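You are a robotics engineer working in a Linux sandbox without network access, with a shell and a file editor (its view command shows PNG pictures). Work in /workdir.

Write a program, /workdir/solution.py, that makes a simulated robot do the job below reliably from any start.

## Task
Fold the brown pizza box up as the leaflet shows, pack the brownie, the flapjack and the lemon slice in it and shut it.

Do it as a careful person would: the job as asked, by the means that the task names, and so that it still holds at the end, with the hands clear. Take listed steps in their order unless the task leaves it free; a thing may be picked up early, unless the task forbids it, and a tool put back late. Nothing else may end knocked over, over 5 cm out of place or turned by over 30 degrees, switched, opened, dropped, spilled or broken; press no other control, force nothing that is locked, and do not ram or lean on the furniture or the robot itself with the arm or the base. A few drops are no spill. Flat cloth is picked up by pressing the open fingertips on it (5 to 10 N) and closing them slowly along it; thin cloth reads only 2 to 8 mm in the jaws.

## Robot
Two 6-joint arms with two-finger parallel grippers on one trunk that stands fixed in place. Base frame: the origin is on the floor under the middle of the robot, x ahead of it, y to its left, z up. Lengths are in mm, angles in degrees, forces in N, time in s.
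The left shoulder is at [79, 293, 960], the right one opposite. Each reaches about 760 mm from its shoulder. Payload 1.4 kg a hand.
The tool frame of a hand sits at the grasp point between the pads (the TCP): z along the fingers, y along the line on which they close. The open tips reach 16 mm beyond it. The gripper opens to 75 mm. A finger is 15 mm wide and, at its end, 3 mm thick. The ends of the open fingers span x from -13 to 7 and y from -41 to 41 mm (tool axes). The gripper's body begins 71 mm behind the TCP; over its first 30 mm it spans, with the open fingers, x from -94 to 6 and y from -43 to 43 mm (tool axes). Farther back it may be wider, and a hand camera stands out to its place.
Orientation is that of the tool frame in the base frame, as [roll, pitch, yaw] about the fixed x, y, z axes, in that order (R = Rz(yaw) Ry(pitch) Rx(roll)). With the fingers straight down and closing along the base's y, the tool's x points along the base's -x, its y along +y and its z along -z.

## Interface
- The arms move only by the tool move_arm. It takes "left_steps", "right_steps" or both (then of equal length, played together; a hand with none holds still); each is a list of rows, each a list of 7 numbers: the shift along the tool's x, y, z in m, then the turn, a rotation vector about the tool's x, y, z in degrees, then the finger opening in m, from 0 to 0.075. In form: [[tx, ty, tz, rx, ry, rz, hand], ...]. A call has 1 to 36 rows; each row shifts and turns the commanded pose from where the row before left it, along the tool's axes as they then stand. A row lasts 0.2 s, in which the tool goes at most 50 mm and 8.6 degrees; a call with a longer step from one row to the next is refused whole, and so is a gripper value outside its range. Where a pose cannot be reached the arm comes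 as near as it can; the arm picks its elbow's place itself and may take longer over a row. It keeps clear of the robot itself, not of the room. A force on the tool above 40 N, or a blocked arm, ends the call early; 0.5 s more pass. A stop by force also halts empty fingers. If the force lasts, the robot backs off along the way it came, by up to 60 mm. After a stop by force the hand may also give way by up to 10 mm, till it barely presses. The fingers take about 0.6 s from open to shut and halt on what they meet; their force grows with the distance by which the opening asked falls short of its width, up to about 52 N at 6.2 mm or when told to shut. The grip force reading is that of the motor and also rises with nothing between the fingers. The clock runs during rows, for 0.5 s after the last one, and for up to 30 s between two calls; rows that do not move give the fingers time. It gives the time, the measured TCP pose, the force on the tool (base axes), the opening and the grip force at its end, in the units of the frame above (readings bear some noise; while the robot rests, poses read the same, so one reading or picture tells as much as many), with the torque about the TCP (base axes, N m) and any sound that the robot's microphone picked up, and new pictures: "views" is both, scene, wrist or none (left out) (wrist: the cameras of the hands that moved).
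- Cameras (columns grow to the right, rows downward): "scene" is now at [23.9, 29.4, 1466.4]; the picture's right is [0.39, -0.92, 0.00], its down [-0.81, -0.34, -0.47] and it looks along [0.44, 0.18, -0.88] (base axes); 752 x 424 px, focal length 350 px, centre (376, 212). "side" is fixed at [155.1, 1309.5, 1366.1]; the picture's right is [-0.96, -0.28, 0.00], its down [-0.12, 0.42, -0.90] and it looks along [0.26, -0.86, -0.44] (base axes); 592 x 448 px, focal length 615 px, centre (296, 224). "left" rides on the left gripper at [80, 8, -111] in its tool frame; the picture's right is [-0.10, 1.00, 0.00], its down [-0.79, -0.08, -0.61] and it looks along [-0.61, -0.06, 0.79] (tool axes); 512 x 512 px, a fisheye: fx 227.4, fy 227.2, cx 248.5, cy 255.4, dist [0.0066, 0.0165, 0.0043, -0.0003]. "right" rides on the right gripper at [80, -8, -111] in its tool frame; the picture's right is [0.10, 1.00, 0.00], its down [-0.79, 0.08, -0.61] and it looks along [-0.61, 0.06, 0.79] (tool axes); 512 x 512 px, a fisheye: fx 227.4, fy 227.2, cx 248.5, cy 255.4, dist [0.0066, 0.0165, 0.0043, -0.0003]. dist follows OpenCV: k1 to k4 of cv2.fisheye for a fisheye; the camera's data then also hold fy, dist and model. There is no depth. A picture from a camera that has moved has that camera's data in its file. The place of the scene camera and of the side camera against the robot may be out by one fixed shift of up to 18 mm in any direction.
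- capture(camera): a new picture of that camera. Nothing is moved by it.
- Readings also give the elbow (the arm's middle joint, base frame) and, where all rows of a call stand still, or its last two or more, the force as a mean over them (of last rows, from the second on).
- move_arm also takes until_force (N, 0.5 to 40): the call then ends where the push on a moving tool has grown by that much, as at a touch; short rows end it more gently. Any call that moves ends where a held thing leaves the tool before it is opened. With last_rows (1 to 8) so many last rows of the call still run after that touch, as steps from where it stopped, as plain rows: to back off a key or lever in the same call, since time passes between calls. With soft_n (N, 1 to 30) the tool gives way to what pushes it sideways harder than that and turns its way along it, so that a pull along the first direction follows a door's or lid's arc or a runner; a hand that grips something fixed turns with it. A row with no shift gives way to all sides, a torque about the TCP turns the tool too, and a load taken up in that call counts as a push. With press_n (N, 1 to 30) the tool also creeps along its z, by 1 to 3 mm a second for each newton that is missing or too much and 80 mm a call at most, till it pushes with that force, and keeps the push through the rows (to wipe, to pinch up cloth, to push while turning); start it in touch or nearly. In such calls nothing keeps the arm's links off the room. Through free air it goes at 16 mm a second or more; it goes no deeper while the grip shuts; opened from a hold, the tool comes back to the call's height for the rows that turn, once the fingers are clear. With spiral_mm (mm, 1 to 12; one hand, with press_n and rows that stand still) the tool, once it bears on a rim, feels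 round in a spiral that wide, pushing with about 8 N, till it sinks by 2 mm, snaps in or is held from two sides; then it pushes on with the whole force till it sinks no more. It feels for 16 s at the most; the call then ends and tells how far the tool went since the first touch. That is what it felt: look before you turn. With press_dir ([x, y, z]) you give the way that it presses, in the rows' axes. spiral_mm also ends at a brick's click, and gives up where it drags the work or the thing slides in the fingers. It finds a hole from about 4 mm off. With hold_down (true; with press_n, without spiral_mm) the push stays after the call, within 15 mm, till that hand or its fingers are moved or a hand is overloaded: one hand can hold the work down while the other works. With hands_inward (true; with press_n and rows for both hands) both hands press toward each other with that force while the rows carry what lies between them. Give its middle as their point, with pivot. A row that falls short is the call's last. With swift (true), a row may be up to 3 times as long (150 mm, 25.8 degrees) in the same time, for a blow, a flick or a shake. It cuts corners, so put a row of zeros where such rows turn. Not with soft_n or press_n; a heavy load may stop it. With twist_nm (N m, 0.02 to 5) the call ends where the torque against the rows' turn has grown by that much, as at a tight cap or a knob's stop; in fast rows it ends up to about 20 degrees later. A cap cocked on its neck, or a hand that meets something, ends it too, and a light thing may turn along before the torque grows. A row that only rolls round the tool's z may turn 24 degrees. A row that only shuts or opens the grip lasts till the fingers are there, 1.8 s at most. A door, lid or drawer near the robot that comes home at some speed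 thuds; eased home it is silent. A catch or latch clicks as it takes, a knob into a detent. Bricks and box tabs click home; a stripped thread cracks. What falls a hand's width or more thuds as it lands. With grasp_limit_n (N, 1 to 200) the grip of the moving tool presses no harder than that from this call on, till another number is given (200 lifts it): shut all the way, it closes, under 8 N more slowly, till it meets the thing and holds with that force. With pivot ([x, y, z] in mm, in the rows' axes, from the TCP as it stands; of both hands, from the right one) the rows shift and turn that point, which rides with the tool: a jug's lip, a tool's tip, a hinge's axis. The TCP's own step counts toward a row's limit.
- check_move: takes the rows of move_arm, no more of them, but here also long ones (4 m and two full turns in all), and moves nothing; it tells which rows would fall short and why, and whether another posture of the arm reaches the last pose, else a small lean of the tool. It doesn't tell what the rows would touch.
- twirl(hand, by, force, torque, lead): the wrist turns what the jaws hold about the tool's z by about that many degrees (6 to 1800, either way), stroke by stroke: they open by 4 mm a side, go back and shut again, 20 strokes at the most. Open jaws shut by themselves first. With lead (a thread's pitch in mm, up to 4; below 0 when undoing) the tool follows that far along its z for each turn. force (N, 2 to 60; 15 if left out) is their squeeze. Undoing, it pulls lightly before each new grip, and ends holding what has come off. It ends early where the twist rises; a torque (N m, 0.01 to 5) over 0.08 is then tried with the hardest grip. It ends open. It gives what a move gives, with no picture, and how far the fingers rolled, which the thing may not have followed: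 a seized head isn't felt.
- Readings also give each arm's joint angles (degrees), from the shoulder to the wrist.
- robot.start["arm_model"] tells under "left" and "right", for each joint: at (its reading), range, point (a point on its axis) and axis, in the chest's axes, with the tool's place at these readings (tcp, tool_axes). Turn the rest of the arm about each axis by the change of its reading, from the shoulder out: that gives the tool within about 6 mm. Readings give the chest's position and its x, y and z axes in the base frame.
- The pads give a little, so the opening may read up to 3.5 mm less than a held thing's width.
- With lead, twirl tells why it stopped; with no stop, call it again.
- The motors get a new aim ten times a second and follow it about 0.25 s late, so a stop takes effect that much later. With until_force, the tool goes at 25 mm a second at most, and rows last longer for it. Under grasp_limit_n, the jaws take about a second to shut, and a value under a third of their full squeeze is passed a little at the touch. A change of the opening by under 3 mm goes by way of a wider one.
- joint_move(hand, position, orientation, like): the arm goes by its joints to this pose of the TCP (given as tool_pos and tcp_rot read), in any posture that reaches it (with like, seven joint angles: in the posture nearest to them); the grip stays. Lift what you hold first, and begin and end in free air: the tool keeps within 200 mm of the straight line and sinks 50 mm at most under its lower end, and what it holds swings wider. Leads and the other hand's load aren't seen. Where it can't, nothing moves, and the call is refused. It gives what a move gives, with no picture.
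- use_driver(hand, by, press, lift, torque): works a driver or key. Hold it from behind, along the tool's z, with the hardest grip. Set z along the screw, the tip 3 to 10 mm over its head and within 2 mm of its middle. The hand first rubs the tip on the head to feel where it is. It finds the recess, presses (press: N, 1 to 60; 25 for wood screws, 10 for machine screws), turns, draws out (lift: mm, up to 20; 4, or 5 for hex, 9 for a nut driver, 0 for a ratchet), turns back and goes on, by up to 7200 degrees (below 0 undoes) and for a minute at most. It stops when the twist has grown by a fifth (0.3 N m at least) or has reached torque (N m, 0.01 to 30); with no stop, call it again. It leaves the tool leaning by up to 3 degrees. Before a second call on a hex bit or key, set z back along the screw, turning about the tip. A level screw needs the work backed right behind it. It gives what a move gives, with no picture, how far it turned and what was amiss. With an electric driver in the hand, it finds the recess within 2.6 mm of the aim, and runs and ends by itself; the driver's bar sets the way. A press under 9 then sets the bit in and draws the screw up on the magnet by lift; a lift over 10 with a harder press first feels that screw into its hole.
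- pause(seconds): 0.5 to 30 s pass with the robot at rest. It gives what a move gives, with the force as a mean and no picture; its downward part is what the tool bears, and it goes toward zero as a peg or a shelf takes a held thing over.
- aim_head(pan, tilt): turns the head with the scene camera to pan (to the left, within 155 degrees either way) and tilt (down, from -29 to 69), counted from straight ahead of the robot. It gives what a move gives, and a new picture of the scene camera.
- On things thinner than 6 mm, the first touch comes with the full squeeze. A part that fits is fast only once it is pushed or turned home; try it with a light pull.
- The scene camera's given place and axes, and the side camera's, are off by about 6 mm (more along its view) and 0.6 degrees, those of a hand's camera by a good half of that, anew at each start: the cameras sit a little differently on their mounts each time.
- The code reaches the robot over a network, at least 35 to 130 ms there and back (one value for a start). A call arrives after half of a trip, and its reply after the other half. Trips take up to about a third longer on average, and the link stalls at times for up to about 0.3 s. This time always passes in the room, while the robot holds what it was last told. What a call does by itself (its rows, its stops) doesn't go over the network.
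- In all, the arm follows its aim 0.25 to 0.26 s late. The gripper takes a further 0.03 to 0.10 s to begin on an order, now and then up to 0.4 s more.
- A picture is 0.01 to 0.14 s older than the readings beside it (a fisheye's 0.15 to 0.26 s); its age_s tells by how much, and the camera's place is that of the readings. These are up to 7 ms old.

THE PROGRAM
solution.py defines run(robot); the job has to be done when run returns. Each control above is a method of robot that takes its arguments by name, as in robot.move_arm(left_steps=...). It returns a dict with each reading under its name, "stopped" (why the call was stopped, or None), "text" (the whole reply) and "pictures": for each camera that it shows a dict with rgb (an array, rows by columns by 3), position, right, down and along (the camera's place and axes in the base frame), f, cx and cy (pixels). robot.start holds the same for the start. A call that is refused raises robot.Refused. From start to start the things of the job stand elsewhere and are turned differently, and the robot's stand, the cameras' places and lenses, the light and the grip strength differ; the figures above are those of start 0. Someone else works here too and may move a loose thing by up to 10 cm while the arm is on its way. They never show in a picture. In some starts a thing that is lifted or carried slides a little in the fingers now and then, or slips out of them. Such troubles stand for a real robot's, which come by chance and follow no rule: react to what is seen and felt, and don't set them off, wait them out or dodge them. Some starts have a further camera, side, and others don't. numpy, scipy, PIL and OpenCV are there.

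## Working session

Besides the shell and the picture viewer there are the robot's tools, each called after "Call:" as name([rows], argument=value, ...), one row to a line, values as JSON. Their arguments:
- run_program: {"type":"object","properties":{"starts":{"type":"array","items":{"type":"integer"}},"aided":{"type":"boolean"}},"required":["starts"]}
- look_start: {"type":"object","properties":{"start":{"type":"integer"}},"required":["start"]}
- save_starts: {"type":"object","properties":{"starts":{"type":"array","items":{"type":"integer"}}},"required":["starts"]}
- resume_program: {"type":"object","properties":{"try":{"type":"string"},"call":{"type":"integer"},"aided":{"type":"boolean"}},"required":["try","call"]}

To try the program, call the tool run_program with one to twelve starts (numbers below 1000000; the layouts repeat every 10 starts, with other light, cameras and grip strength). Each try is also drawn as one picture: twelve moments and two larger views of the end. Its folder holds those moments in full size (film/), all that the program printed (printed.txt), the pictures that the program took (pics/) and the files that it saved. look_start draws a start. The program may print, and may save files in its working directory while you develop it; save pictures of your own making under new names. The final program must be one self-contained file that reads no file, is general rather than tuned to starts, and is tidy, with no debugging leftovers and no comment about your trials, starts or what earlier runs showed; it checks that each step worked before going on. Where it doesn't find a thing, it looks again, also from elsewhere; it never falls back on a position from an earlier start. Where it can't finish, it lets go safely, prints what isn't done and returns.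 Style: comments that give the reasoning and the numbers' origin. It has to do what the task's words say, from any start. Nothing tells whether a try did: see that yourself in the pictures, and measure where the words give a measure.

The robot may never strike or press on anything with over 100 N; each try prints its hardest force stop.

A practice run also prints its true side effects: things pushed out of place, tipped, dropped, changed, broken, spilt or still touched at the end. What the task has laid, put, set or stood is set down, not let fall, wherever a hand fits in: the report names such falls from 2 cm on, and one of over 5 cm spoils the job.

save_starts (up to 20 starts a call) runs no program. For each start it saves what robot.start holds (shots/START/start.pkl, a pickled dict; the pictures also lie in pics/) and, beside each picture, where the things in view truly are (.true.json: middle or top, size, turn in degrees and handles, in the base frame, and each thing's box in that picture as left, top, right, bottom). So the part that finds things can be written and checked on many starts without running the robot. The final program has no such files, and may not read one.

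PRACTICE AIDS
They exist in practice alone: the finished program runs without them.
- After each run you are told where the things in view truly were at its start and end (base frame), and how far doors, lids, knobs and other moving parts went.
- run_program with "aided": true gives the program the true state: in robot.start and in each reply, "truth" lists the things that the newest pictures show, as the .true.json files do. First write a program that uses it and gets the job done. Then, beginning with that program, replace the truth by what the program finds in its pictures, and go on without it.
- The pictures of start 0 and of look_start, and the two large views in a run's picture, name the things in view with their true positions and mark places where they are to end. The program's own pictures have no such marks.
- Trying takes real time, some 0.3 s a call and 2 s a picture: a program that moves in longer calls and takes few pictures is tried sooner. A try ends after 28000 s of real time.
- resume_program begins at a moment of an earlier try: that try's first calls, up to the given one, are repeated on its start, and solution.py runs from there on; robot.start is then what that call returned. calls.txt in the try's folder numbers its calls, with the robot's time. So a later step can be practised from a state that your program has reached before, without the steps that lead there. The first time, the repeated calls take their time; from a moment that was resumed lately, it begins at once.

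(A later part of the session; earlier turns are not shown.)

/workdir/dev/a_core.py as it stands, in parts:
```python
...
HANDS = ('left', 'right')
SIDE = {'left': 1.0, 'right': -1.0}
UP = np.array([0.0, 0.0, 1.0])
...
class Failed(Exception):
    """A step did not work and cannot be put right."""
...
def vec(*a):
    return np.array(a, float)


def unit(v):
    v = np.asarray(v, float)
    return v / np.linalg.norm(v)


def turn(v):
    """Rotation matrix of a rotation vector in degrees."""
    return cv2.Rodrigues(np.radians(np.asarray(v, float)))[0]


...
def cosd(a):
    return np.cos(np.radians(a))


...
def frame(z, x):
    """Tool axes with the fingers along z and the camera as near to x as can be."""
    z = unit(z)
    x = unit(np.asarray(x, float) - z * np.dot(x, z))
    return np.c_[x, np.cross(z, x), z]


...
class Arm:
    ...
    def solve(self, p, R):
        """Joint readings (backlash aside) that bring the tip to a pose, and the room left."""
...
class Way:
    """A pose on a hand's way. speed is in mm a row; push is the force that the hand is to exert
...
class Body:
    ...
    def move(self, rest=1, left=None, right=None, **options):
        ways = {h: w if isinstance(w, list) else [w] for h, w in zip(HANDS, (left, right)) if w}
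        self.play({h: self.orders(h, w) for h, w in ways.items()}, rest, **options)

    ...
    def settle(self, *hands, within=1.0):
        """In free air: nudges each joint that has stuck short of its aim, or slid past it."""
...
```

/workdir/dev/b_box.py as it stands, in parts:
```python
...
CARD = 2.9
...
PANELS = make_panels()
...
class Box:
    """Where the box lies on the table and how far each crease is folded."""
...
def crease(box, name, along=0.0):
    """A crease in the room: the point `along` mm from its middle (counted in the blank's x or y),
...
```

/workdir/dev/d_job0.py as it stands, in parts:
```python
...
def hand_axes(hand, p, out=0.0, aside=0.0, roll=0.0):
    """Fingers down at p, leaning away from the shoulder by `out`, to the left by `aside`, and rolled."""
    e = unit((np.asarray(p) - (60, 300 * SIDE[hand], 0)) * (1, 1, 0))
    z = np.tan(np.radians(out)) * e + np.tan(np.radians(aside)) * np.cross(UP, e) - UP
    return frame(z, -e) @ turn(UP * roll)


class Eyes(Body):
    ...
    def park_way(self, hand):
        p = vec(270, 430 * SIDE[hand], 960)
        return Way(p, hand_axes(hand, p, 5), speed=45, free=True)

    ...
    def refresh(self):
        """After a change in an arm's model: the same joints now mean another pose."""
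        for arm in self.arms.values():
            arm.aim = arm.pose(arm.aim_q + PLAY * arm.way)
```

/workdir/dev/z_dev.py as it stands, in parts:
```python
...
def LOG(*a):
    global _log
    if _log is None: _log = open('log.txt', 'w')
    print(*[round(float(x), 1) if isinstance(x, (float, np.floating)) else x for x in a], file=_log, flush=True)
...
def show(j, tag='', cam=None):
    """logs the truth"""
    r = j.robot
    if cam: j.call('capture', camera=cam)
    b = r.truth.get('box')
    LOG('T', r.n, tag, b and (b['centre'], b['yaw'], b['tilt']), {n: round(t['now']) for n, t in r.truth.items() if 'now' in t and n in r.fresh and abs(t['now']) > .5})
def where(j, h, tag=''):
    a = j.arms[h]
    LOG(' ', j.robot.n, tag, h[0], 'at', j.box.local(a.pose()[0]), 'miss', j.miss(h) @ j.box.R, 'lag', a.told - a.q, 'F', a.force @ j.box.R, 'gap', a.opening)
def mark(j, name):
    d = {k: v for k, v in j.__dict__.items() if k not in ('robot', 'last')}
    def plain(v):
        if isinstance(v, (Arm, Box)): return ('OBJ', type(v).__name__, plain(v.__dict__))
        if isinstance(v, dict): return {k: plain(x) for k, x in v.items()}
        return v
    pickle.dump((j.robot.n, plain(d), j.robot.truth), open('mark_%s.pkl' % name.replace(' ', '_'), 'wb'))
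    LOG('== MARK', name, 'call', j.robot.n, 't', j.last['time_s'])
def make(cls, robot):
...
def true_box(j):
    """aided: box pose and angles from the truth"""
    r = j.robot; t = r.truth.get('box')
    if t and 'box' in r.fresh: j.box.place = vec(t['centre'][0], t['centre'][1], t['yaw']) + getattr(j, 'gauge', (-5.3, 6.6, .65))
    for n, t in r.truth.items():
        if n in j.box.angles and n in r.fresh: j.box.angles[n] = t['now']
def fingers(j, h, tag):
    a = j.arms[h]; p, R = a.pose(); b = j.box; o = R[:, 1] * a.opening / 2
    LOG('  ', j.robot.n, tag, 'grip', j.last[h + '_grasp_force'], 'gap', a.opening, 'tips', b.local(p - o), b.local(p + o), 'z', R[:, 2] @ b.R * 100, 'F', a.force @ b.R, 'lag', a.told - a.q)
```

```bash
cd /workdir/dev; cat b_box.py d_job0.py f_fold.py z_dev.py e.py; cat ../mk ../lg dry vw
```

```text
# ---------------------------------------------------------------- the box

CARD = 2.9
BASE_W, BASE_L, WALL = 91.6, 96.6, 53.0


def whole(half):
    return half + [(-x, y) for x, y in half[::-1]]


def make_panels():
    """The flat blank in its own frame: x across, y from the front wall to the lid, z up from
    the card's middle. Each panel: its parent, a point on its crease, the crease's axis (a
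    positive turn folds it up), and its outline, anticlockwise."""
    P = {'base': (None, (0, 0), (0, 0), whole([(91.6, -96.6), (91.6, 96.6)])),
         'front': ('base', (0, -96.6), (-1, 0), whole([(91.6, -149.6), (91.6, -96.6)])),
         'top': ('front', (0, -149.6), (-1, 0), whole([(88.5, -156.5), (88.5, -149.6)])),
         'inner': ('top', (0, -156.5), (-1, 0), whole([(34, -207.6), (34, -210.7), (68, -210.7), (68, -207.6),
                                                      (86.7, -207.6), (88.5, -156.5)])),
         'back': ('base', (0, 96.6), (1, 0), whole([(90.3, 96.6), (90.3, 149.5)])),
         'lid': ('back', (0, 149.5), (1, 0), whole([(87, 149.5), (87, 333)])),
         'flap': ('lid', (0, 333), (1, 0), whole([(82.4, 333), (70.8, 378.8)]))}
    for name, s in (('+', 1), ('-', -1)):
        def own(points):
            return [(s * x, y) for x, y in points][::s]
        P['side' + name] = ('base', (91.6 * s, 0), (0, -s), own([(91.6, -93.1), (144.8, -93.1), (144.8, 93.1), (91.6, 93.1)]))
        P['front ear' + name] = ('side' + name, (0, -93.1), (-1, 0),
                                 own([(93.5, -153.2), (133.2, -153.2), (142.9, -133.7), (142.9, -93.1), (93.5, -93.1)]))
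        P['back ear' + name] = ('side' + name, (0, 93.1), (1, 0),
                                own([(93.5, 93.1), (142.9, 93.1), (142.9, 133.7), (133.2, 153.4), (93.5, 153.4)]))
        P['wing' + name] = ('lid', (87 * s, 0), (0, -s), own([(87, 156), (99, 160.5), (111, 169), (122.5, 185),
                                                              (132.5, 205), (132.5, 310), (87, 326.8)]))
    return {n: (parent, vec(*at, 0), vec(*axis, 0), np.c_[np.array(line, float), np.zeros(len(line))])
            for n, (parent, at, axis, line) in P.items()}


PANELS = make_panels()
CREASES = [n for n in PANELS if n != 'base']


def panel_poses(angles):
    """Each panel's turn and shift from the flat blank, in the box's frame."""
    out = {'base': (np.eye(3), np.zeros(3))}
    for name in CREASES:
        parent, at, axis, _ = PANELS[name]
        R, t = out[parent]
        Q = turn(axis * angles[name])
        out[name] = (R @ Q, R @ (at - Q @ at) + t)
    return out


class Box:
    """Where the box lies on the table and how far each crease is folded."""

    def __init__(self, x, y, yaw):
        self.place = vec(x, y, yaw)
        self.angles = dict.fromkeys(CREASES, 0.0)

    @property
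    def R(self):
        return turn(UP * self.place[2])

    def at(self, *p):
        """A point of the box's frame in the room."""
        return vec(*self.place[:2], TABLE + CARD / 2) + self.R @ vec(*p)

    def local(self, p):
        return (p - self.at(0, 0, 0)) @ self.R


def edge_samples(step=6.0):
    """Points along the panels' free edges: panel, place and outward direction in the flat blank."""
    names, points, normals = [], [], []
    for name, (parent, _, _, line) in PANELS.items():
        joined = [n for n in PANELS if PANELS[n][0] == name] + ([name] if parent else [])
        for a, b in zip(line, np.roll(line, -1, 0)):
            length = np.linalg.norm(b - a)
            if length < 12 or any(np.linalg.norm(np.cross(np.array([a, b]) - PANELS[n][1], PANELS[n][2])) < 0.1
                                  for n in joined):
                continue
            for t in np.linspace(3.5, length - 3.5, max(2, int(length / step))):
                names.append(name)
                points.append(a + (b - a) * t / length)
                normals.append(np.cross(b - a, UP) / length)
    return np.array(names), np.array(points), np.array(normals)


EDGE_PANEL, EDGE_AT, EDGE_OUT = edge_samples()


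def crease(box, name, along=0.0):
    """A crease in the room: the point `along` mm from its middle (counted in the blank's x or y),
    its axis, and the parent panel's outward direction and normal."""
    parent, at, axis, line = PANELS[name]
    R, t = panel_poses(box.angles)[parent]
    run = abs(axis)
    on = line[np.linalg.norm(np.cross(line - at, axis), axis=1) < 0.1] @ run
    p = at + run * ((on.min() + on.max()) / 2 + along)
    return box.at(*(R @ p + t)), box.R @ R @ axis, box.R @ R @ np.cross(UP, axis), box.R @ R @ UP


# ---------------------------------------------------------------- the job

def heading(deg):
    return vec(cosd(deg), sind(deg), 0)


def hand_axes(hand, p, out=0.0, aside=0.0, roll=0.0):
    """Fingers down at p, leaning away from the shoulder by `out`, to the left by `aside`, and rolled."""
    e = unit((np.asarray(p) - (60, 300 * SIDE[hand], 0)) * (1, 1, 0))
    z = np.tan(np.radians(out)) * e + np.tan(np.radians(aside)) * np.cross(UP, e) - UP
    return frame(z, -e) @ turn(UP * roll)


class Eyes(Body):
    """Adds the cameras."""

    def hand_view(self, hand):
        """A picture from a hand's camera, placed by what is known of the arm's faults."""
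        arm = self.arms[hand]
        view = View(self.call('capture', camera=hand)['pictures'][hand])
        _, _, p, R = links(hand, arm.q)
        view.mount = R.T @ (view.p - p), R.T @ view.R
        p, R = arm.mount(arm.q, arm.way, arm.fault)
        view.p, view.R, view.tool = p + R @ view.mount[0], R @ view.mount[1], (p, R)
        return view

    def park_way(self, hand):
        p = vec(270, 430 * SIDE[hand], 960)
        return Way(p, hand_axes(hand, p, 5), speed=45, free=True)

    def survey(self):
        """Each hand looks at the flat blank from several postures; that gives the arms' faults."""
        sightings = []
        for hand in HANDS:
            arm, tips = self.arms[hand], []
            s = SIDE[hand]
            for dx, dy, z, out, aside, roll in ((-60, 60, 150, 5, 0, 0), (-20, -40, 100, 30, -20, 50),
                                               (20, 40, 90, 35, 20, 0), (-40, 100, 110, 10, 20, -50),
                                               (-80, 0, 90, -5, -15, -20), (-50, -60, 120, 25, 10, 60)):
                p = self.box.at(dx, s * dy + 30, z)
                for lean in np.arange(out, 60, 4):
                    R = hand_axes(hand, p, lean, s * aside, s * roll)
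                    if arm.solve(p, R)[1] > 12:
                        break
                    p = p - 8 * unit((p - (60, 300 * s, 0)) * (1, 1, 0))
                self.move(**{hand: Way(p, R, 75, free=True)}, rest=2)
                view = self.hand_view(hand)
                tip = tip_offset(view, *view.tool, arm.opening)
                if tip is not None:
                    tips.append(tip)
                info = fit_camera(view, self.box)
                LOG(hand, 'tip', tip, 'fit', info is not None)
                if info is None:
                    continue
                # A picture's own scatter (half a pixel), and what the arm's model cannot follow.
                spread = np.linalg.inv(info) * 0.25 + np.diag(vec(0.4, 0.4, 0.4, 0.1, 0.1, 0.1) ** 2)
                sightings.append((hand, arm.q.copy(), arm.way.copy(), view.mount,
                                  (self.box.local(view.p), self.box.R.T @ view.R),
                                  np.linalg.inv(np.linalg.cholesky(spread))))
                if len(sightings) % 6 == 1:
                    keep = self.box.place.copy()
                    calibrate(self.arms, self.box, sightings)
                    self.refresh()
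            arm.fingers = np.median(tips, 0)
            self.refresh()
            self.move(**{hand: [Way(arm.aim[0] + 50 * UP, arm.aim[1]), self.park_way(hand)]})
        r = calibrate(self.arms, self.box, sightings)
        self.refresh()
        LOG('resid', r.std(0), 'box', self.box.place, [(a.fault, a.fingers) for a in self.arms.values()])

    def refresh(self):
        """After a change in an arm's model: the same joints now mean another pose."""
        for arm in self.arms.values():
            arm.aim = arm.pose(arm.aim_q + PLAY * arm.way)


def fold_axes(box, name, lean, flip=1, pitch=0.0):
    """Jaws across a crease, fingers square to the parent panel, then leaning the way that it folds."""
    _, A, _, N = crease(box, name)
    return turn(A * lean) @ frame(-N, A * flip) @ turn((0, pitch, 0))


def panel_length(name):
    _, at, axis, line = PANELS[name]
    return ((line - at) @ np.cross(UP, axis)).max()


class Folder(Eyes):
    def stroke(self, hand, name, flip, along=0.0, press=14.0, shove=2.0, squeeze=9.0, leans=(), hold=0):
        box, arm = self.box, self.arms[hand]
        C, A, O, N = crease(box, name, along)
        L, set_at = panel_length(name), box.angles[name]

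        def way(inside, lean, gap, z=0.0, order=None, **more):
            inner = C - O * inside + (CARD / 2 + z) * UP
            return Way(inner + turn(A * lean) @ O * gap / 2, fold_axes(box, name, lean, flip),
                       gap if order is None else order, at=inner, **more)

        inside = 70 - L * cosd(set_at)
        down = -press * UP
        self.move(**{hand: [way(inside, -2, 75, 50, free=True), way(inside, -2, 75, 12, speed=12)]}, grasp_limit_n=200)
        self.settle(hand)
        self.move(**{hand: [way(inside, -3, 75, 0, speed=4), way(inside, -3, 75, 3, push=down)]}); fingers(self, hand, 'press')
        self.move(**{hand: way(inside - 1, -2.5, 68, 2, 0, push=down - shove * O)}, grasp_limit_n=squeeze, rest=5); fingers(self, hand, 'pinch')
        for part in leans:
            gap = arm.opening
            self.move(**{hand: [way(inside - 1, t, gap, 1.5, 0, push=down - shove * O) for t in part]}, rest=hold); fingers(self, hand, part[-1])
            if arm.opening < 40:
                break
            show(self, 'up', hand)
        p, R = arm.pose()
        self.move(**{hand: [Way(p, R, arm.opening + 8, push=down / 3), Way(p + 10 * UP, R, 75), way(inside, 0, 75, 60)]}, grasp_limit_n=200)
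        show(self, 'set', hand); true_box(self)


import pickle, base64, copy, traceback, time
np.set_printoptions(precision=1, suppress=True, linewidth=220)
_log = None
def LOG(*a):
    global _log
    if _log is None: _log = open('log.txt', 'w')
    print(*[round(float(x), 1) if isinstance(x, (float, np.floating)) else x for x in a], file=_log, flush=True)
TRUE_NAMES = {'left side': 'side-', 'right side': 'side+', 'left front ear': 'front ear-', 'right front ear': 'front ear+',
              'left back ear': 'back ear-', 'right back ear': 'back ear+', 'front wall': 'front', 'wall top': 'top',
              'inner wall': 'inner', 'back wall': 'back', 'lid': 'lid', 'lid flap': 'flap', 'left lid wing': 'wing-', 'right lid wing': 'wing+'}
class Counted:
    def __init__(s, robot, n):
        s._r, s.n, s.start, s.Refused, s.truth, s.fresh, s.truths = robot, n, robot.start, robot.Refused, {}, set(), {}
        s.take(robot.start)
    def take(s, r):
        if r.get('truth'):
            s.fresh = set()
            for t in r['truth']:
                n = t['name'].replace('brown pizza box', '').strip() or 'box'
                n = TRUE_NAMES.get(n, n); s.truth[n] = t; s.fresh.add(n)
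    def __getattr__(s, k):
        f = getattr(s._r, k)
        def g(**a):
            r = f(**a); s.n += 1; s.take(r)
            ex = [l for l in r['text'].split('\n') if not l.startswith(('left_', 'right_', 'time_s', 'chest', 'head', 'left joints', 'right joints'))]
            if ex and k == 'move_arm': LOG('   #', s.n, ex)
            return r
        return g
def show(j, tag='', cam=None):
    """logs the truth"""
    r = j.robot
    if cam: j.call('capture', camera=cam)
    b = r.truth.get('box')
    LOG('T', r.n, tag, b and (b['centre'], b['yaw'], b['tilt']), {n: round(t['now']) for n, t in r.truth.items() if 'now' in t and n in r.fresh and abs(t['now']) > .5})
def where(j, h, tag=''):
    a = j.arms[h]
    LOG(' ', j.robot.n, tag, h[0], 'at', j.box.local(a.pose()[0]), 'miss', j.miss(h) @ j.box.R, 'lag', a.told - a.q, 'F', a.force @ j.box.R, 'gap', a.opening)
def mark(j, name):
    d = {k: v for k, v in j.__dict__.items() if k not in ('robot', 'last')}
    def plain(v):
        if isinstance(v, (Arm, Box)): return ('OBJ', type(v).__name__, plain(v.__dict__))
        if isinstance(v, dict): return {k: plain(x) for k, x in v.items()}
        return v
    pickle.dump((j.robot.n, plain(d), j.robot.truth), open('mark_%s.pkl' % name.replace(' ', '_'), 'wb'))
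    LOG('== MARK', name, 'call', j.robot.n, 't', j.last['time_s'])
def make(cls, robot):
    if RESUME is None: return cls(Counted(robot, 0))
    n, d, truth = pickle.loads(base64.b64decode(RESUME))
    def obj(v):
        if isinstance(v, tuple) and len(v) == 3 and isinstance(v[0], str) and v[0] == 'OBJ':
            o = object.__new__(globals()[v[1]]); o.__dict__.update(obj(v[2])); return o
        if isinstance(v, dict): return {k: obj(x) for k, x in v.items()}
        return v
    j = object.__new__(cls); j.__dict__.update(obj(d)); j.robot = Counted(robot, n); j.last = robot.start
    for a in j.arms.values(): a.push = np.r_[a.push, 0, 0, 0][:6]
    j.robot.truth = {**truth, **j.robot.truth}
    return j
def true_box(j):
    """aided: box pose and angles from the truth"""
    r = j.robot; t = r.truth.get('box')
    if t and 'box' in r.fresh: j.box.place = vec(t['centre'][0], t['centre'][1], t['yaw']) + getattr(j, 'gauge', (-5.3, 6.6, .65))
    for n, t in r.truth.items():
        if n in j.box.angles and n in r.fresh: j.box.angles[n] = t['now']
def fingers(j, h, tag):
    a = j.arms[h]; p, R = a.pose(); b = j.box; o = R[:, 1] * a.opening / 2
    LOG('  ', j.robot.n, tag, 'grip', j.last[h + '_grasp_force'], 'gap', a.opening, 'tips', b.local(p - o), b.local(p + o), 'z', R[:, 2] @ b.R * 100, 'F', a.force @ b.R, 'lag', a.told - a.q)
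def run(robot):
    j = make(Folder, robot); b = j.box; h = 'left'; arm = j.arms[h]; name = 'side+'
    for a in j.arms.values(): a.read(robot.start) if a.hand == h else 0
    arm.told, arm.aim, arm.aim_q, arm.push = arm.q.copy(), arm.pose(), arm.q.copy(), np.zeros(6)
    p, R = arm.aim
    j.move(left=[Way(p + 5 * UP, R, 60), Way(p + 70 * UP, R, 75)]); show(j, 'start', 'left'); true_box(j)
    C, A, O, N = crease(b, name, 20)
    def way(lean, gap, r=10, out=0, **k):
        return Way(C + turn(A * lean) @ (N * r + O * out), fold_axes(b, name, lean, -1), gap, **k)
    j.move(left=[way(0, 75, 70, 22), way(0, 75, 12, 22, speed=10)]); j.settle(h)
    j.move(left=[way(0, 75, 0, 22, speed=4), way(0, 75, 1, 22, push=-8 * UP)]); fingers(j, h, 'down')
    j.move(left=[way(0, g, 1.5, max(g / 2 - 14, 0), push=-8 * UP) for g in (65, 55, 45, 35, 28)], rest=3); fingers(j, h, 'half'); show(j, 'half', h)
    j.move(left=[way(0, g, 3, 0) for g in (20, 10, 0)], rest=3); fingers(j, h, 'shut'); show(j, 'shut', h)
    mark(j, 'c')
    for lean in (20, 40, 20, 40, 60, 45, 60):
        j.move(left=[way(lean, 0, 4)], rest=3); fingers(j, h, lean); LOG('torque', j.last['left_torque'], 'extra lag', arm.told - arm.q - arm.way * (PLAY + arm.drag[0]))
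    show(j, 'over', h)
    j.call('pause', seconds=25)
    for lean in (30, 0, -20):
        j.move(left=[way(lean, 0, 4)], rest=3); fingers(j, h, lean); LOG('torque', j.last['left_torque'], 'extra lag', arm.told - arm.q - arm.way * (PLAY + arm.drag[0]))
    j.move(left=[way(0, 30, 3), way(0, 30, 90)], rest=3); show(j, 'set', h); true_box(j)
    mark(j, 'd')
#!/usr/bin/env python3
# mk [-r RUN MARK] files... : joins dev files into solution.py
import sys,pickle,base64,py_compile,glob
a=sys.argv[1:]; res=None
if a[0]=='-r':
    f=glob.glob(f'/workdir/runs/{a[1]}*/mark_{a[2]}.pkl')[0]; b=open(f,'rb').read(); res=base64.b64encode(b).decode(); print('resume',f.split('/')[3],'call',pickle.loads(b)[0]); a=a[3:]
s=''.join(open('/workdir/dev/'+f).read() for f in ['a_core.py','b_box.py','c_see.py','d_job0.py']+a[:-1]+['z_dev.py']+a[-1:])
s+='\nRESUME = %r\n'%res
open('/workdir/solution.py','w').write(s); py_compile.compile('/workdir/solution.py',doraise=True)
#!/bin/bash
cut -c1-${1:-200} $(ls -d /workdir/runs/* | tail -1)/log.txt | sed 's/  */ /g; s/\[ /[/g; s/ \]/]/g'
#!/usr/bin/env python3
# runs solution.py against a robot that is always where it was aimed
import sys,os,pickle; sys.path.insert(0,'/workdir'); os.chdir('/workdir/tmp')
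import solution as S, numpy as np
st=pickle.load(open('/workdir/shots/4/start.pkl','rb'))
class Rb:
    start=st; Refused=Exception
rooms={}
def call(self,name,**a):
    self.robot.n+=1
    for h,arm in self.arms.items():
        arm.q=arm.aim_q+S.PLAY*arm.way; arm.opening=arm.gap
    return {**st,'stopped':None}
def call2(self,name,**a):
    r=call(self,name,**a); return r
S.Body.call=call2
o=S.Arm.order
def order(self,p,R,push):
    r=self.solve(p,R)[1]; rooms[self.hand]=min(rooms.get(self.hand,99),r); q=o(self,p,R,push)
    rooms[self.hand+'lag']=max(rooms.get(self.hand+'lag',0),abs(q-self.aim_q).max()); return q
S.Arm.order=order
S.run(Rb()); print('dry ok',{k:round(v,1) for k,v in rooms.items()})
#!/usr/bin/env python3
# vw RUN [-c x0,y0,x1,y1] [-k scale] [-n cols] names|all|cam : sheet of a run's pictures
import sys,glob,os,cv2,numpy as np
a=sys.argv[1:]; run=sorted(glob.glob('/workdir/runs/*'))[-1] if a[0]=='.' else sorted(glob.glob(f'/workdir/runs/{a[0]}*'))[-1]; a=a[1:]
crop=None;k=1;n=3
while a and a[0][0]=='-':
    if a[0]=='-c': crop=list(map(int,a[1].split(',')))
    if a[0]=='-k': k=float(a[1])
    if a[0]=='-n': n=int(a[1])
    a=a[2:]
fs=[]
for x in a: fs+=sorted(glob.glob(f'{run}/film/*.png')) if x=='film' else sorted(glob.glob(f'{run}/pics/{int(x):03d}_*.png')) if x.isdigit() else [f for f in sorted(glob.glob(f'{run}/pics/*{x}*.png')) if '/000_' not in f]
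ims=[]
for f in fs:
    im=cv2.imread(f)
    if 'left' in f or 'right' in f: im=im[::-1,::-1]
    if crop: im=im[crop[1]:crop[3],crop[0]:crop[2]]
    im=cv2.resize(np.ascontiguousarray(im),None,fx=k,fy=k,interpolation=cv2.INTER_CUBIC if k>1 else cv2.INTER_AREA)
    im=(255*(im/max(np.percentile(im,99),1)).clip(0,1)**.8).astype(np.uint8)
    cv2.putText(im,os.path.basename(f)[:-4],(3,14),0,.5,(0,255,255),1); ims.append(im)
H=max(i.shape[0] for i in ims);W=max(i.shape[1] for i in ims)
ims=[np.pad(i,((0,H-i.shape[0]),(0,W-i.shape[1]),(0,0))) for i in ims]; n=min(n,len(ims))
while len(ims)%n: ims.append(ims[0]*0)
cv2.imwrite('/workdir/tmp/a.png',np.vstack([np.hstack(ims[i:i+n]) for i in range(0,len(ims),n)])); print(run,[os.path.basename(f)[:-4] for f in fs])
```

```bash
cd /workdir/dev; cat c_see.py plan.py o8.py util.py; ls ../start0 ../start0/pics; ls ../shots/0 ../shots/0/pics
```

```text
# ---------------------------------------------------------------- seeing

class View:
    """A picture with its camera's place p and axes R (columns: right, down, along)."""

    def __init__(self, picture):
        self.lens = {k: v for k, v in picture.items() if k in ('f', 'fy', 'cx', 'cy', 'dist')}
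        self.lens['cx'] -= 0.5       # the arrays count from a pixel's middle, the lens from its corner
        self.lens['cy'] -= 0.9
        self.p = vec(*picture['position'])
        self.R = Rotation.from_matrix(np.c_[picture['right'], picture['down'], picture['along']]).as_matrix()
        self.rgb = gaussian_filter(np.asarray(picture['rgb'], np.float32), (0.6, 0.6, 0))
        # The log of red over blue: a colour cast shifts it by the same amount everywhere.
        self.warmth = np.log((self.rgb[..., 0] + 4) / (self.rgb[..., 2] + 4))

    def pixels(self, P, change=None):
        p, R = (self.p, self.R) if change is None else (self.p + change[:3], turn(change[3:]) @ self.R)
        x, y, z = np.moveaxis((P - p) @ R, -1, 0)
        L = self.lens
        if 'dist' in L:
            r = np.hypot(x, y) + 1e-9
            t = np.arctan2(r, z)
            s = t * np.polyval([*L['dist'][::-1], 1], t * t) / r
        else:
            s = 1 / np.maximum(z, 1e-3)
        return np.stack([L['cx'] + L['f'] * x * s, L['cy'] + L.get('fy', L['f']) * y * s], -1)

    def ray(self, u, v):
        L = self.lens
        x, y = (u - L['cx']) / L['f'], (v - L['cy']) / L.get('fy', L['f'])
        if 'dist' not in L:
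            return self.R @ unit((x, y, 1))
        t = r = np.hypot(x, y) + 1e-9
        for _ in range(12):
            t = r / np.polyval([*L['dist'][::-1], 1], t * t)
        return self.R @ vec(np.sin(t) * x / r, np.sin(t) * y / r, np.cos(t))

    def shows(self, uv):
        h, w = self.warmth.shape
        ok = (uv[..., 0] > 4) & (uv[..., 0] < w - 5) & (uv[..., 1] > 4) & (uv[..., 1] < h - 5)
        if 'dist' in self.lens:
            ok &= np.hypot(uv[..., 0] - self.lens['cx'], uv[..., 1] - self.lens['cy']) < 248
        return ok

    def shift(self, change):
        self.p, self.R = self.p + change[:3], turn(change[3:]) @ self.R


def sample(image, uv):
    return map_coordinates(image, [uv[..., 1], uv[..., 0]], order=1, mode='nearest')


def across(view, P, along, out, change=None):
    """Pixels of edge points, and the unit direction across each edge, outward, in the picture."""
    uv = view.pixels(P, change)
    t = view.pixels(P + along, change) - uv
    m = np.c_[t[:, 1], -t[:, 0]] / (np.linalg.norm(t, axis=1)[:, None] + 1e-9)
    return uv, m * np.where(np.sum(m * (view.pixels(P + out, change) - uv), 1) < 0, -1, 1)[:, None]


def peak(score, offsets):
    """Where each row of scores is highest, between samples, and how high."""
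    k, rows = score.argmax(1), np.arange(len(score))
    inner = k.clip(1, score.shape[1] - 2)
    a, b, c = score[rows, inner - 1], score[rows, inner], score[rows, inner + 1]
    return offsets[inner] + 0.25 * (a - c) / np.minimum(a - 2 * b + c, -1e-6), np.where(k == inner, b, 0)


def outline_steps(view, uv, m, reach):
    """Looks across each edge for the step from brown card to the paler, greyer table."""
    s = np.arange(-reach - 3, reach + 3.01, 0.5)
    X = uv[:, None] + s[None, :, None] * m[:, None]
    warm, blue = sample(view.warmth, X), sample(view.rgb[..., 2], X)
    score = ((blue[:, 7:-5] - blue[:, 5:-7]) * (warm[:, :-12] - warm[:, 12:] > 0.2)
             * (blue[:, 12:] > 1.25 * blue[:, :-12]))
    d, height = peak(score, s[6:-6])
    return uv + d[:, None] * m, (height > 2) & view.shows(uv)


def fit_camera(view, box, first=22):
    """Moves a camera until the flat blank's outline falls on its picture. Returns the fit's
    information matrix, or None where the outline is not there."""
    out = EDGE_OUT @ box.R.T
    P = EDGE_AT @ box.R.T + box.at(0, 0, 0)
    P[:, 2] += np.where(np.sum((view.p - P) * out, 1) > 0, -CARD / 2, CARD / 2)   # a near edge shows its foot
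    prior = vec(20, 20, 20, 6, 6, 6) / 0.3
    x = np.zeros(6)
    for reach in [r for r in (30, 22, 14, 8, 5, 3) if r <= first]:
        uv, m = across(view, P, np.cross(UP, out), out, x)
        found, ok = outline_steps(view, uv, m, reach)
        fit = least_squares(lambda x: np.r_[np.sum((view.pixels(P[ok], x) - found[ok]) * m[ok], 1), x / prior],
                            x, loss='cauchy', f_scale=max(0.5, reach / 6))
        x = fit.x
    if np.sum(abs(fit.fun[:-6]) < 0.7) < max(60, 0.65 * ok.sum()):
        return None
    view.shift(x)
    return fit.jac.T @ fit.jac


def tip_offset(view, p, R, gap):
    """How far the fingers' ends lie from where the camera's data put them (tool axes).
    Each finger's end is the topmost point of a dark shape; it is the corner at x = 7."""
    rays = []
    half = gap / 2 + 1.5
    for s in (-1, 1):
        guess = view.pixels(p + R @ vec(7, s * half, 16))
        u, v = np.meshgrid(np.arange(-14, 14, 0.25), np.arange(-14, 14, 0.25))
        grey = sample(view.rgb[..., 0], np.stack([u + guess[0], v + guess[1]], -1))
        dark, light = np.percentile(grey, 3), np.median(grey[:40])
        shape = grey < (dark + light) / 2
        count, label = cv2.connectedComponents(shape.astype(np.uint8))
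        if light < 1.7 * dark or not shape[-1].any():
            return None
        shape = label == np.bincount(label[-1][shape[-1]]).argmax()
        top = np.nonzero(shape.any(1))[0][0]
        if top < 4 or top > 96:
            return None
        rays.append(view.ray(guess[0] + u[top:top + 4][shape[top:top + 4]].mean(), guess[1] + v[top, 0]))
    far = np.linalg.lstsq(np.c_[-rays[0], rays[1]], 2 * half * R[:, 1], rcond=None)[0]
    return R.T @ (view.p + (far[0] * rays[0] + far[1] * rays[1]) / 2 - p) - vec(7, 0, 16)


# How far an arm's faults may be expected to go: joint zeros, base, camera (degrees and mm).
FAULT_SIZE = vec(1.5, 1.5, 1.5, 2.5, 2, 2.5, 6, 6, 6, 1, 1, 1, 4, 4, 4, 1, 1, 2)


def calibrate(arms, box, sightings):
    """Fits both arms' faults and the blank's place to the hand cameras' views of the blank."""
    def misfit(x):
        seen, out = Box(*x[36:]), []
        for hand, q, way, (lens_p, lens_R), (p_in_box, R_in_box), weight in sightings:
            p, R = arms[hand].mount(q, way, x[:18] if hand == 'left' else x[18:36])
            out.append(weight @ np.r_[p + R @ lens_p - seen.at(*p_in_box), turn_of(R @ lens_R @ (seen.R @ R_in_box).T)])
        return np.r_[np.ravel(out), x[:36] / np.tile(FAULT_SIZE, 2), (x[36:] - box.place) / 30]

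    fit = least_squares(misfit, np.r_[arms['left'].fault, arms['right'].fault, box.place], loss='soft_l1', f_scale=2)
    arms['left'].fault, arms['right'].fault, box.place = fit.x[:18], fit.x[18:36], fit.x[36:]
    return fit.fun[:-39].reshape(-1, 6)
import sys; sys.path.insert(0,'/workdir')
exec(''.join(open('/workdir/dev/'+f).read() for f in ['a_core.py','b_box.py','c_see.py','d_job0.py']))
np.set_printoptions(precision=1, suppress=True, linewidth=220)
def hull(g):
    P=[]
    for s in (-1,1):
        P+=[(7,s*(g/2+22),-72,0),(-50,s*(g/2+15),-50,0),(-92,s*(g/2+15),-72,0),(6,s*42,-85,0),(-94,s*42,-85,0),(-44,s*42,-85,0),(6,s*42,-105,0),(-94,s*42,-105,0),(7,s*(g/2+12),-36,0),(-25,s*(g/2+9),-25,0)]
    P+=[(86,0,-133,18),(50,0,-135,8),(15,0,-135,8),(-44,0,-135,30),(-44,0,-165,30),(-44,0,-195,32),(-80,0,-115,15)]
    return np.array(P,float)
def balls(hand,p,R,g=3):
    q,room=joints_for(hand,p-R@TIP,R)
    P,A,_,_=links(hand,q); H=hull(g)
    out=[np.c_[p+H[:,:3]@R.T,H[:,3]]]
    d=unit(P[4]-P[3]); o=np.cross(A[3],d); 
    o=-o if o@unit(P[3]-P[2])<0 else o
    e=[(*(P[4]+o*60),38),(*P[3],42)]
    for t in np.linspace(0,1,7): e.append((*(P[2]+(P[3]-P[2])*t+(0,0,45*(1-t))),42))
    for t in np.linspace(0,1,7): e.append((*(P[1]+(P[2]-P[1])*t),45))
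    return np.r_[out[0],np.array(e)],room,q
def to_box(B,box,skip=()):
    best=(1e9,'')
    for n,(R,t) in panel_poses(box.angles).items():
        if n in skip: continue
        L=(box.local(B[:,:3])-t)@R; line=PANELS[n][3]
        d=(np.linalg.norm(L-np.clip(L,line.min(0),line.max(0)),axis=1)-B[:,3]-1.5).min()
        best=min(best,(d,n))
    return best
def apart(B1,B2):
    return (np.linalg.norm(B1[:,None,:3]-B2[None,:,:3],axis=2)-B1[:,None,3]-B2[None,:,3]).min()
def fold_axes(box,name,lean,flip,pitch):
    C,A,O,N=crease(box,name)
    return turn(A*lean)@frame(-N,A*flip)@turn((0,pitch,0))
def commanded(hand,p,R,push):
    q,_=joints_for(hand,p-R@TIP,R); P,A,tcp,ax=links(hand,q)
    q=q+np.cross(A,(p-P)/1000)@push/STIFF; _,_,tcp,ax=links(hand,q)
    return tcp+ax@TIP,ax
def plate(B):
    return (np.linalg.norm(B[:,:3]-np.clip(B[:,:3],(-100,-440,800),(163,440,850)),axis=1)-B[:,3]).min()
def path_balls(hand,path):
    """path: (p,R,gap,push)"""
    act=[];cmd=[];room=99
    for p,R,g,F in path:
        B,r,q=balls(hand,p,R,g); act.append(B); C,r2,_=balls(hand,*commanded(hand,p,R,F),g); cmd.append(C); room=min(room,r,r2+5)
    return np.vstack(act),np.vstack(cmd),room
def holders(hand,box,spots,F,boxes,leans=(0,15,25,35,45),asides=(-25,0,25),rolls=(-90,-45,0,45,90)):
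    out=[]
    for X,Y in spots:
      for lean in leans:
        for aside in asides:
          for roll in rolls:
            p=box.at(X,Y,2); R=hand_axes(hand,p,lean,aside,roll)
            if joints_for(hand,p-R@TIP,R)[1]<12 or np.degrees(np.arccos(-R[2,2]))>46: continue
            a,c,room=path_balls(hand,[(p,R,0,F)])
            low=a[a[:,2]-a[:,3]<830]
            m=min(room*2,2*min(to_box(low,bx,skip=('base','front','top','inner','lid','back','flap','wing+','wing-'))[0] for bx in boxes),plate(c),3*((a[:,2]-a[:,3]).min()-TABLE))
            if m>10: out.append((m,a,c,(X,Y,lean,aside,roll)))
    return out
def pick(works,holds):
    best=(-99,)
    for m0,a0,c0,tag0 in works:
        for m,a,c,tag in holds:
            if min(m,m0)<=best[0]: continue
            s=min(m,m0,apart(a0,a),apart(c0,c)+10)
            if s>best[0]: best=(round(s),tag0,tag)
    return best
def with_angles(box,**k):
    b=Box(*box.place); b.angles.update(box.angles); b.angles.update(k); return b
exec(open('/workdir/dev/plan.py').read())
other={'left':'right','right':'left'}
def scoop(box,name,hand):
    best=(-99,)
    sg=1 if name[-1]=='+' else -1
    for s in (-60,0,60):
        C,A,O,N=crease(box,name,s); works=[]
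        for flip in (1,-1):
          for pitch in (-15,0,15):
            path=[]
            for t,g,F in ((0,40,0),(0,40,7),(45,40,7),(90,30,6)):
                R=fold_axes(box,name,-8,flip,pitch); e=C+turn(A*t)@O*53-UP*t/5+(6*O if F==0 else 0)
                path.append((e-turn(A*-8)@O*g/2,R,g,-F*O))
            a,c,room=path_balls(hand,path); works.append((min(room*2,plate(c)),a,c,(s,flip,pitch)))
        if max(w[0] for w in works)<max(best[0],0): continue
        o='side'+'-+'[sg<0]
        hs=holders(other[hand],box,[(-sg*45,s),(-sg*45,s-25),(-sg*45,s+25)],-14*UP+3.5*O,[with_angles(box,**{name:90})])
        best=max(best,pick(works,hs),key=lambda x:x[0])
    return best
def ear(box,name,hand):
    C,A,O,N=crease(box,name); C=C*(1,1,0)+UP*(TABLE+28); works=[]
    for flip in (1,-1):
        path=[]
        for t in (0,30,60,90,120,150):
            d=turn(A*t)@O; path.append((C+d*30,frame(-UP,d*flip),3,np.zeros(3)))
        qs=np.array([joints_for(hand,p-R@TIP,R)[0] for p,R,_,_ in path])
        a,c,room=path_balls(hand,path); works.append((min(room*2,plate(c)) if abs(np.diff(qs[:,5])).max()<90 else -99,a,c,(flip,)))
    if max(w[0] for w in works)<0: return (round(max(w[0] for w in works)),)
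    spots=[(-65,-190),(0,-190),(65,-190),(-40,-60)] if hand=='left' else [(0,240),(0,60)]
    return pick(works,holders(other[hand],box,spots,-7*UP,[box],asides=(-20,0,20)))
for x,y,yaw in ((410,245,0),(410,245,12),(410,245,24),(410,240,35)):
    box=Box(x,y,yaw); print(x,y,yaw)
    print('  far  L',scoop(box,'side+','left'))
    box.angles['side+']=90
    print('  near L',scoop(box,'side-','left')); print('  near R',scoop(box,'side-','right'))
    box.angles['side-']=90
    for n in ('front ear+','front ear-','back ear+','back ear-'): print('  ',n,ear(box,n,'left'))
import json, numpy as np, cv2, pickle, glob
np.set_printoptions(precision=2,suppress=True,linewidth=200)
def load(p):
    p=p[:-4] if p.endswith('.png') else p
    c=json.load(open(p+'.json')); c['rgb']=cv2.imread(p+'.png')[:,:,::-1].copy()
    for k in ('position','right','down','along'): c[k]=np.array(c[k],float)
    return c
def proj(c,P):
    P=np.asarray(P,float); d=P-c['position']
    x,y,z=d@c['right'],d@c['down'],d@c['along']
    if 'dist' in c:
        r=np.hypot(x,y)+1e-9; t=np.arctan2(r,z); k=c['dist']; t2=t*t
        s=t*(1+t2*(k[0]+t2*(k[1]+t2*(k[2]+t2*k[3]))))/r
        return np.stack([c['cx']+c['f']*x*s,c['cy']+c['fy']*y*s],-1)
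    return np.stack([c['cx']+c['f']*x/z,c['cy']+c['f']*y/z],-1)
def ray(c,u,v):
    x=(u-c['cx'])/c['f']; y=(v-c['cy'])/c.get('fy',c['f'])
    if 'dist' in c:
        rd=np.hypot(x,y)+1e-9; t=rd;k=c['dist']
        for _ in range(20): t2=t*t; t=rd/(1+t2*(k[0]+t2*(k[1]+t2*(k[2]+t2*k[3]))))
        d=np.sin(t)*(x*c['right']+y*c['down'])/rd+np.cos(t)*c['along']
    else: d=x*c['right']+y*c['down']+c['along']
    return d/np.linalg.norm(d)
def onz(c,u,v,z):
    d=ray(c,u,v); return c['position']+d*(z-c['position'][2])/d[2]
def plane(c,o,ex,ey,nx,ny):
    i,j=np.meshgrid(np.arange(nx),np.arange(ny))
    uv=proj(c,np.asarray(o)+i[...,None]*np.asarray(ex)+j[...,None]*np.asarray(ey)).astype(np.float32)
    return cv2.remap(c['rgb'],uv[...,0],uv[...,1],cv2.INTER_CUBIC)
def save(n,im): cv2.imwrite('/workdir/tmp/'+n+'.png',np.ascontiguousarray(im[:,:,::-1]))
def grid(ims,n):
    ims=list(ims)
    while len(ims)%n: ims.append(ims[0]*0)
    return np.vstack([np.hstack(ims[i:i+n]) for i in range(0,len(ims),n)])
../start0:
pics

../start0/pics:
000_left.json
000_left.png
000_right.json
000_right.png
000_scene.json
000_scene.png
000_side.json
000_side.png
../shots/0:
pics
start.pkl

../shots/0/pics:
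000_left.json
000_left.png
000_left.true.json
000_right.json
000_right.png
000_right.true.json
000_scene.json
000_scene.png
000_scene.true.json
000_side.json
000_side.png
000_side.true.json
```

View /workdir/start0/pics/000_scene.png

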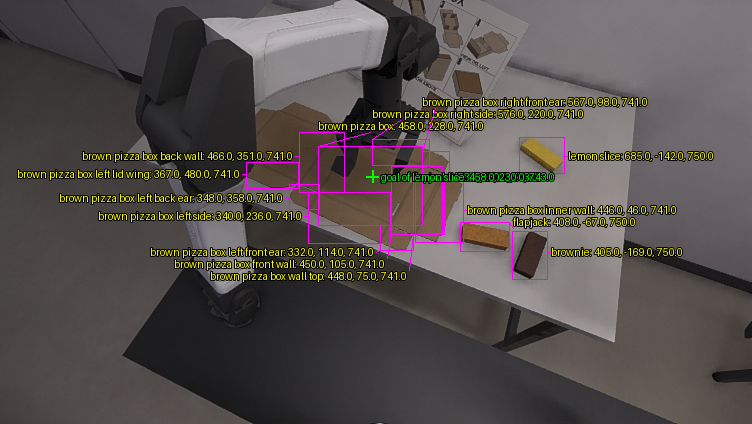

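View /workdir/start0/pics/000_side.png

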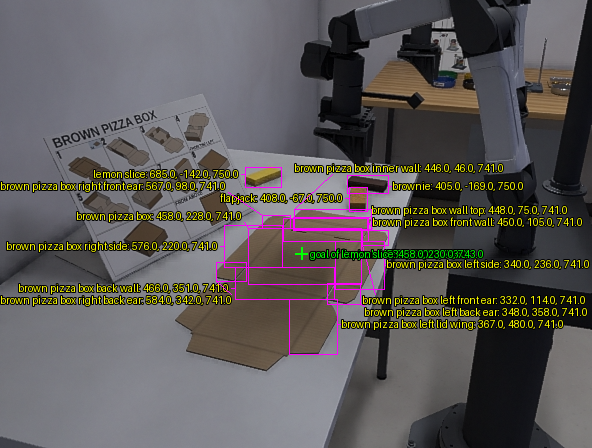

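```bash
cd /workdir/dev; cat > f_fold.py <<'EOF'


OTHER = {'left': 'right', 'right': 'left'}
FACE = CARD / 2


def fold_axes(box, name, lean, flip=1, pitch=0.0):
    """Jaws across a crease, fingers square to the parent panel, then leaning the way that it folds."""
    _, A, _, N = crease(box, name)
    return turn(A * lean) @ frame(-N, A * flip) @ turn((0, pitch, 0))


def panel_length(name):
    _, at, axis, line = PANELS[name]
    return ((line - at) @ np.cross(UP, axis)).max()


def lowest(R, gap=0.0):
    """How far the lowest corner of the fingers' ends lies below their middle."""
    return max(-(R @ vec(x, y, 0))[2] for x in (-6, 7) for y in (-gap / 2 - 3, gap / 2 + 3))


class Folder(Eyes):
    def upright_axes(self, hand, p, roll=0.0, out=0.0):
        """The least lean from the shoulder at which a hand gets to p with room to spare."""
        for lean in np.arange(out, 61, 3.0):
            R = hand_axes(hand, p, lean, 0, roll)
            if self.arms[hand].solve(p, R)[1] > 18:
                return R
        raise Failed('the %s hand cannot reach %s' % (hand, np.round(p)))

    def slide(self, x, y, yaw, press=6.0):
        box, start = self.box, self.box.place.copy()
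        spots = {'left': (0, 215, FACE), 'right': (-30, -175, FACE)}
        n = int(max(np.hypot(x - start[0], y - start[1]) / 12, abs(yaw - start[2]) / 3)) + 1
        places = [Box(*(start + (vec(x, y, yaw) - start) * t)) for t in np.linspace(0, 1, n + 1)]
        come, drag, leave = {}, {}, {}
        for hand, spot in spots.items():
            points = [b.at(*spot) for b in places]
            far = max(points, key=lambda p: np.hypot(p[0] - 60, p[1] - 300 * SIDE[hand]))
            lean = np.degrees(np.arccos(-self.upright_axes(hand, far + 40 * UP)[2, 2]))
            axes = [hand_axes(hand, p, lean) for p in points]
            points = [p + lowest(R) * UP for p, R in zip(points, axes)]
            come[hand] = [Way(points[0] + 40 * UP, axes[0], 0, free=True), Way(points[0] + 8 * UP, axes[0], speed=15),
                          Way(points[0], axes[0], speed=4), Way(points[0], axes[0], push=-press * UP)]
            drag[hand] = [Way(p, R, push=press * (0.3 * unit(p - o) - UP)) for p, o, R in zip(points[1:], points, axes[1:])]
            drag[hand].append(Way(points[-1], axes[-1], push=-press * UP))
            leave[hand] = [Way(points[-1], axes[-1]), Way(points[-1] + 70 * UP, axes[-1])]
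        self.move(**come)
        self.move(**drag, rest=2)
        for h in HANDS: where(self, h, 'slid')
        self.move(**leave)
        box.place = vec(x, y, yaw)

    def hold_ways(self, hand, spot, R, press):
        p = self.box.at(*spot, FACE) + lowest(R) * UP
        return [Way(p + 70 * UP, R, 0, free=True), Way(p + 8 * UP, R, speed=20), Way(p, R, speed=4), Way(p, R, push=-press * UP)]

    def scoop(self, hand, name, along, flip, pitch, spot, hold_axes, shove=7.0, press=14.0, tilt=-8):
        box, arm, other = self.box, self.arms[hand], OTHER[hand]
        C, A, O, N = crease(box, name, along)
        L = panel_length(name)
        R = fold_axes(box, name, tilt, flip, pitch)
        jaw = turn(A * tilt) @ O

        def way(angle, gap, off=0.0, z=0.0, **more):
            edge = C + turn(A * angle) @ O * L
            pad = edge + off * O + (z - FACE - angle / 6 + 7 * abs(R[2, 0])) * UP
            return Way(pad - jaw * gap / 2, R, gap, at=edge, **more)

        hold = self.hold_ways(other, spot, hold_axes, press)
        self.move(**{hand: [way(0, 40, 8, 70, free=True), way(0, 40, 8, 8, speed=20)], other: hold[:2]})
        self.settle(hand, other)
        self.move(**{hand: [way(0, 40, 8, 0, speed=4), way(0, 40, 8, 0, push=-2 * UP)], other: hold[2:]})
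        fingers(self, hand, 'down'); where(self, other, 'hold')
        p = hold[-1].p
        self.move(**{hand: [way(0, 40, 0, 0, push=-2 * UP, speed=4), way(0, 40, 0, 0, push=-shove * O - UP)],
                     other: Way(p, hold_axes, push=-press * UP + shove / 2 * O)}, rest=2)
        fingers(self, hand, 'shove'); where(self, other, 'hold'); show(self, 'shove', hand)
        for angles in ((5, 10, 15, 20), (27, 35, 45), (55, 65, 75, 85)):
            self.move(**{hand: [way(t, 40, push=-shove * O + 1.5 * cosd(t) * UP) for t in angles]}, rest=2)
            fingers(self, hand, angles[-1]); where(self, other, 'hold'); show(self, 'arc', hand)
EOF
cat > e.py <<'EOF'
def run(robot):
    j = make(Folder, robot); b = j.box
    for a in j.arms.values(): a.fingers[2] += 1.5
    j.refresh()
    j.slide(410, 245, 0)
    j.move(right=j.park_way('right'), left=Way(b.at(-60, 0, 200), hand_axes('left', b.at(-60, 0, 200), 5), 40))
    show(j, 'slid', 'left'); true_box(j); LOG(b.place)
    mark(j, 'A')
    j.scoop('left', 'side+', -60, 1, 15, (-45, -35), hand_axes('right', b.at(-45, -35, 0), 45, 0, 90))
    mark(j, 'B')
EOF
../mk -r 006 cal f_fold.py e.py && ./dry
```

```text
resume 006_start4 call 27
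dry ok {'left': np.float64(6.7), 'leftlag': np.float64(10.4), 'right': np.float64(12.8), 'rightlag': np.float64(12.8)}
```

Call:
resume_program(try="006_start4", call=27, aided=true)

```text
start 4: the program crashed; ended at 79 s after 10 calls; force stops 0; side effects: bake box is still touched; picture: runs/030_start4/film.png
truly, at the start (base frame, mm): brown pizza box middle [389.0, 133.0, 741.0], turned -11.0 degrees; brownie middle [327.0, -165.0, 750.0], turned 137.0 degrees; brown pizza box inside top [389.0, 135.0, 743.0], turned -11.0 degrees; flapjack middle [475.0, -177.0, 750.0], turned 128.0 degrees; lemon slice middle [594.0, -144.0, 750.0], turned 126.0 degrees; brown pizza box left side middle [273.0, 156.0, 741.0], turned to 0.0 degrees (shut 90.0, open 0.0); brown pizza box back wall middle [412.0, 254.0, 741.0], turned to -0.0 degrees (shut 90.0, open 0.0); brown pizza box left back ear middle [296.0, 276.0, 741.0], turned to 0.0 degrees (shut 90.0, open 0.0); brown pizza box right side middle [505.0, 110.0, 741.0], turned to 0.0 degrees (shut 90.0, open 0.0); brown pizza box front wall middle [365.0, 12.0, 741.0], turned to -0.0 degrees (shut 90.0, open 0.0); brown pizza box left front ear middle [249.0, 35.0, 741.0], turned to -0.0 degrees (shut 90.0, open 0.0); brown pizza box right back ear middle [528.0, 230.0, 741.0], turned to 0.0 degrees (shut 90.0, open 0.0); brown pizza box wall top middle [359.0, -17.0, 741.0], turned to -0.0 degrees (shut 90.0, open 0.0); brown pizza box lid middle [435.0, 370.0, 741.0], turned to 0.0 degrees (shut 90.0, open 0.0); brown pizza box left lid wing middle [330.0, 394.0, 741.0], turned to 0.0 degrees (shut 90.0, open 0.0); brown pizza box inner wall middle [353.0, -46.0, 741.0], turned to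 -0.0 degrees (shut 90.0, open 0.0)
truly, at the end (base frame, mm): brown pizza box middle [414.0, 217.0, 741.0], turned -3.0 degrees; brownie middle [327.0, -165.0, 750.0], turned 137.0 degrees; brown pizza box inside top [414.0, 219.0, 743.0], turned -3.0 degrees; flapjack middle [475.0, -177.0, 750.0], turned 128.0 degrees; lemon slice middle [594.0, -144.0, 750.0], turned 126.0 degrees; brown pizza box right side middle [532.0, 211.0, 742.0], turned to 0.0 degrees (shut 90.0, open 0.0); brown pizza box right front ear middle [525.0, 88.0, 742.0], turned to 0.1 degrees (shut 90.0, open 0.0); brown pizza box left side middle [296.0, 224.0, 742.0], turned to 0.1 degrees (shut 90.0, open 0.0); brown pizza box front wall middle [408.0, 94.0, 742.0], turned to 0.1 degrees (shut 90.0, open 0.0); brown pizza box left front ear middle [290.0, 101.0, 742.0], turned to 0.0 degrees (shut 90.0, open 0.0); brown pizza box wall top middle [406.0, 64.0, 742.0], turned to -0.1 degrees (shut 90.0, open 0.0); brown pizza box inner wall middle [404.0, 35.0, 742.0], turned to 0.2 degrees (shut 90.0, open 0.0); brown pizza box back wall middle [421.0, 340.0, 741.0], turned to 0.0 degrees (shut 90.0, open 0.0); brown pizza box left back ear middle [303.0, 346.0, 742.0], turned to 0.1 degrees (shut 90.0, open 0.0); brown pizza box right back ear middle [539.0, 333.0, 742.0], turned to 0.0 degrees (shut 90.0, open 0.0); leaflet middle [744.0, 141.0, 873.0], turned -88.0 degrees
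truly, parts that move: brown pizza box left side turns from 90 (shut) to 0 (open) degrees: 0 at the start, 0 to 0.1 on the way, 0.1 at the end; brown pizza box back wall turns from 90 (shut) to 0 (open) degrees: -0 at the start, -0 to -0 on the way, 0 at the end; brown pizza box left back ear turns from 90 (shut) to 0 (open) degrees: 0 at the start, 0 to 0.2 on the way, 0.1 at the end; brown pizza box right side turns from 90 (shut) to 0 (open) degrees: 0 at the start, 0 to 0 on the way, 0 at the end; brown pizza box front wall turns from 90 (shut) to 0 (open) degrees: -0 at the start, -0 to 0.1 on the way, 0.1 at the end; brown pizza box left front ear turns from 90 (shut) to 0 (open) degrees: -0 at the start, -0 to -0 on the way, 0 at the end; brown pizza box right back ear turns from 90 (shut) to 0 (open) degrees: 0 at the start, 0 to 0 on the way, 0 at the end; brown pizza box wall top turns from 90 (shut) to 0 (open) degrees: -0 at the start, -0.1 to -0 on the way, -0.1 at the end
Traceback (most recent call last):
  File "solution.py", line 749, in run
    j.scoop('left', 'side+', -60, 1, 15, (-45, -35), hand_axes('right', b.at(-45, -35, 0), 45, 0, 90))
    ~~~~~~~^^^^^^^^^^^^^^^^^^^^^^^^^^^^^^^^^^^^^^^^^^^^^^^^^^^^^^^^^^^^^^^^^^^^^^^^^^^^^^^^^^^^^^^^^^^
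  File "solution.py", line 664, in scoop
    self.move(**{hand: [way(0, 40, 8, 0, speed=4), way(0, 40, 8, 0, push=-2 * UP)], other: hold[2:]})
    ~~~~~~~~~^^^^^^^^^^^^^^^^^^^^^^^^^^^^^^^^^^^^^^^^^^^^^^^^^^^^^^^^^^^^^^^^^^^^^^^^^^^^^^^^^^^^^^^^
  File "solution.py", line 235, in move
    self.play({h: self.orders(h, w) for h, w in ways.items()}, rest, **options)
    ~~~~~~~~~^^^^^^^^^^^^^^^^^^^^^^^^^^^^^^^^^^^^^^^^^^^^^^^^^^^^^^^^^^^^^^^^^^
  File "solution.py", line 230, in play
    raise Failed('a move was cut short: %s' % (reply['stopped'] or [
<run_path>.Failed: a move was cut short: stopped in row 8 (right hand): the arm was blocked; the commanded pose is now the measured one
```

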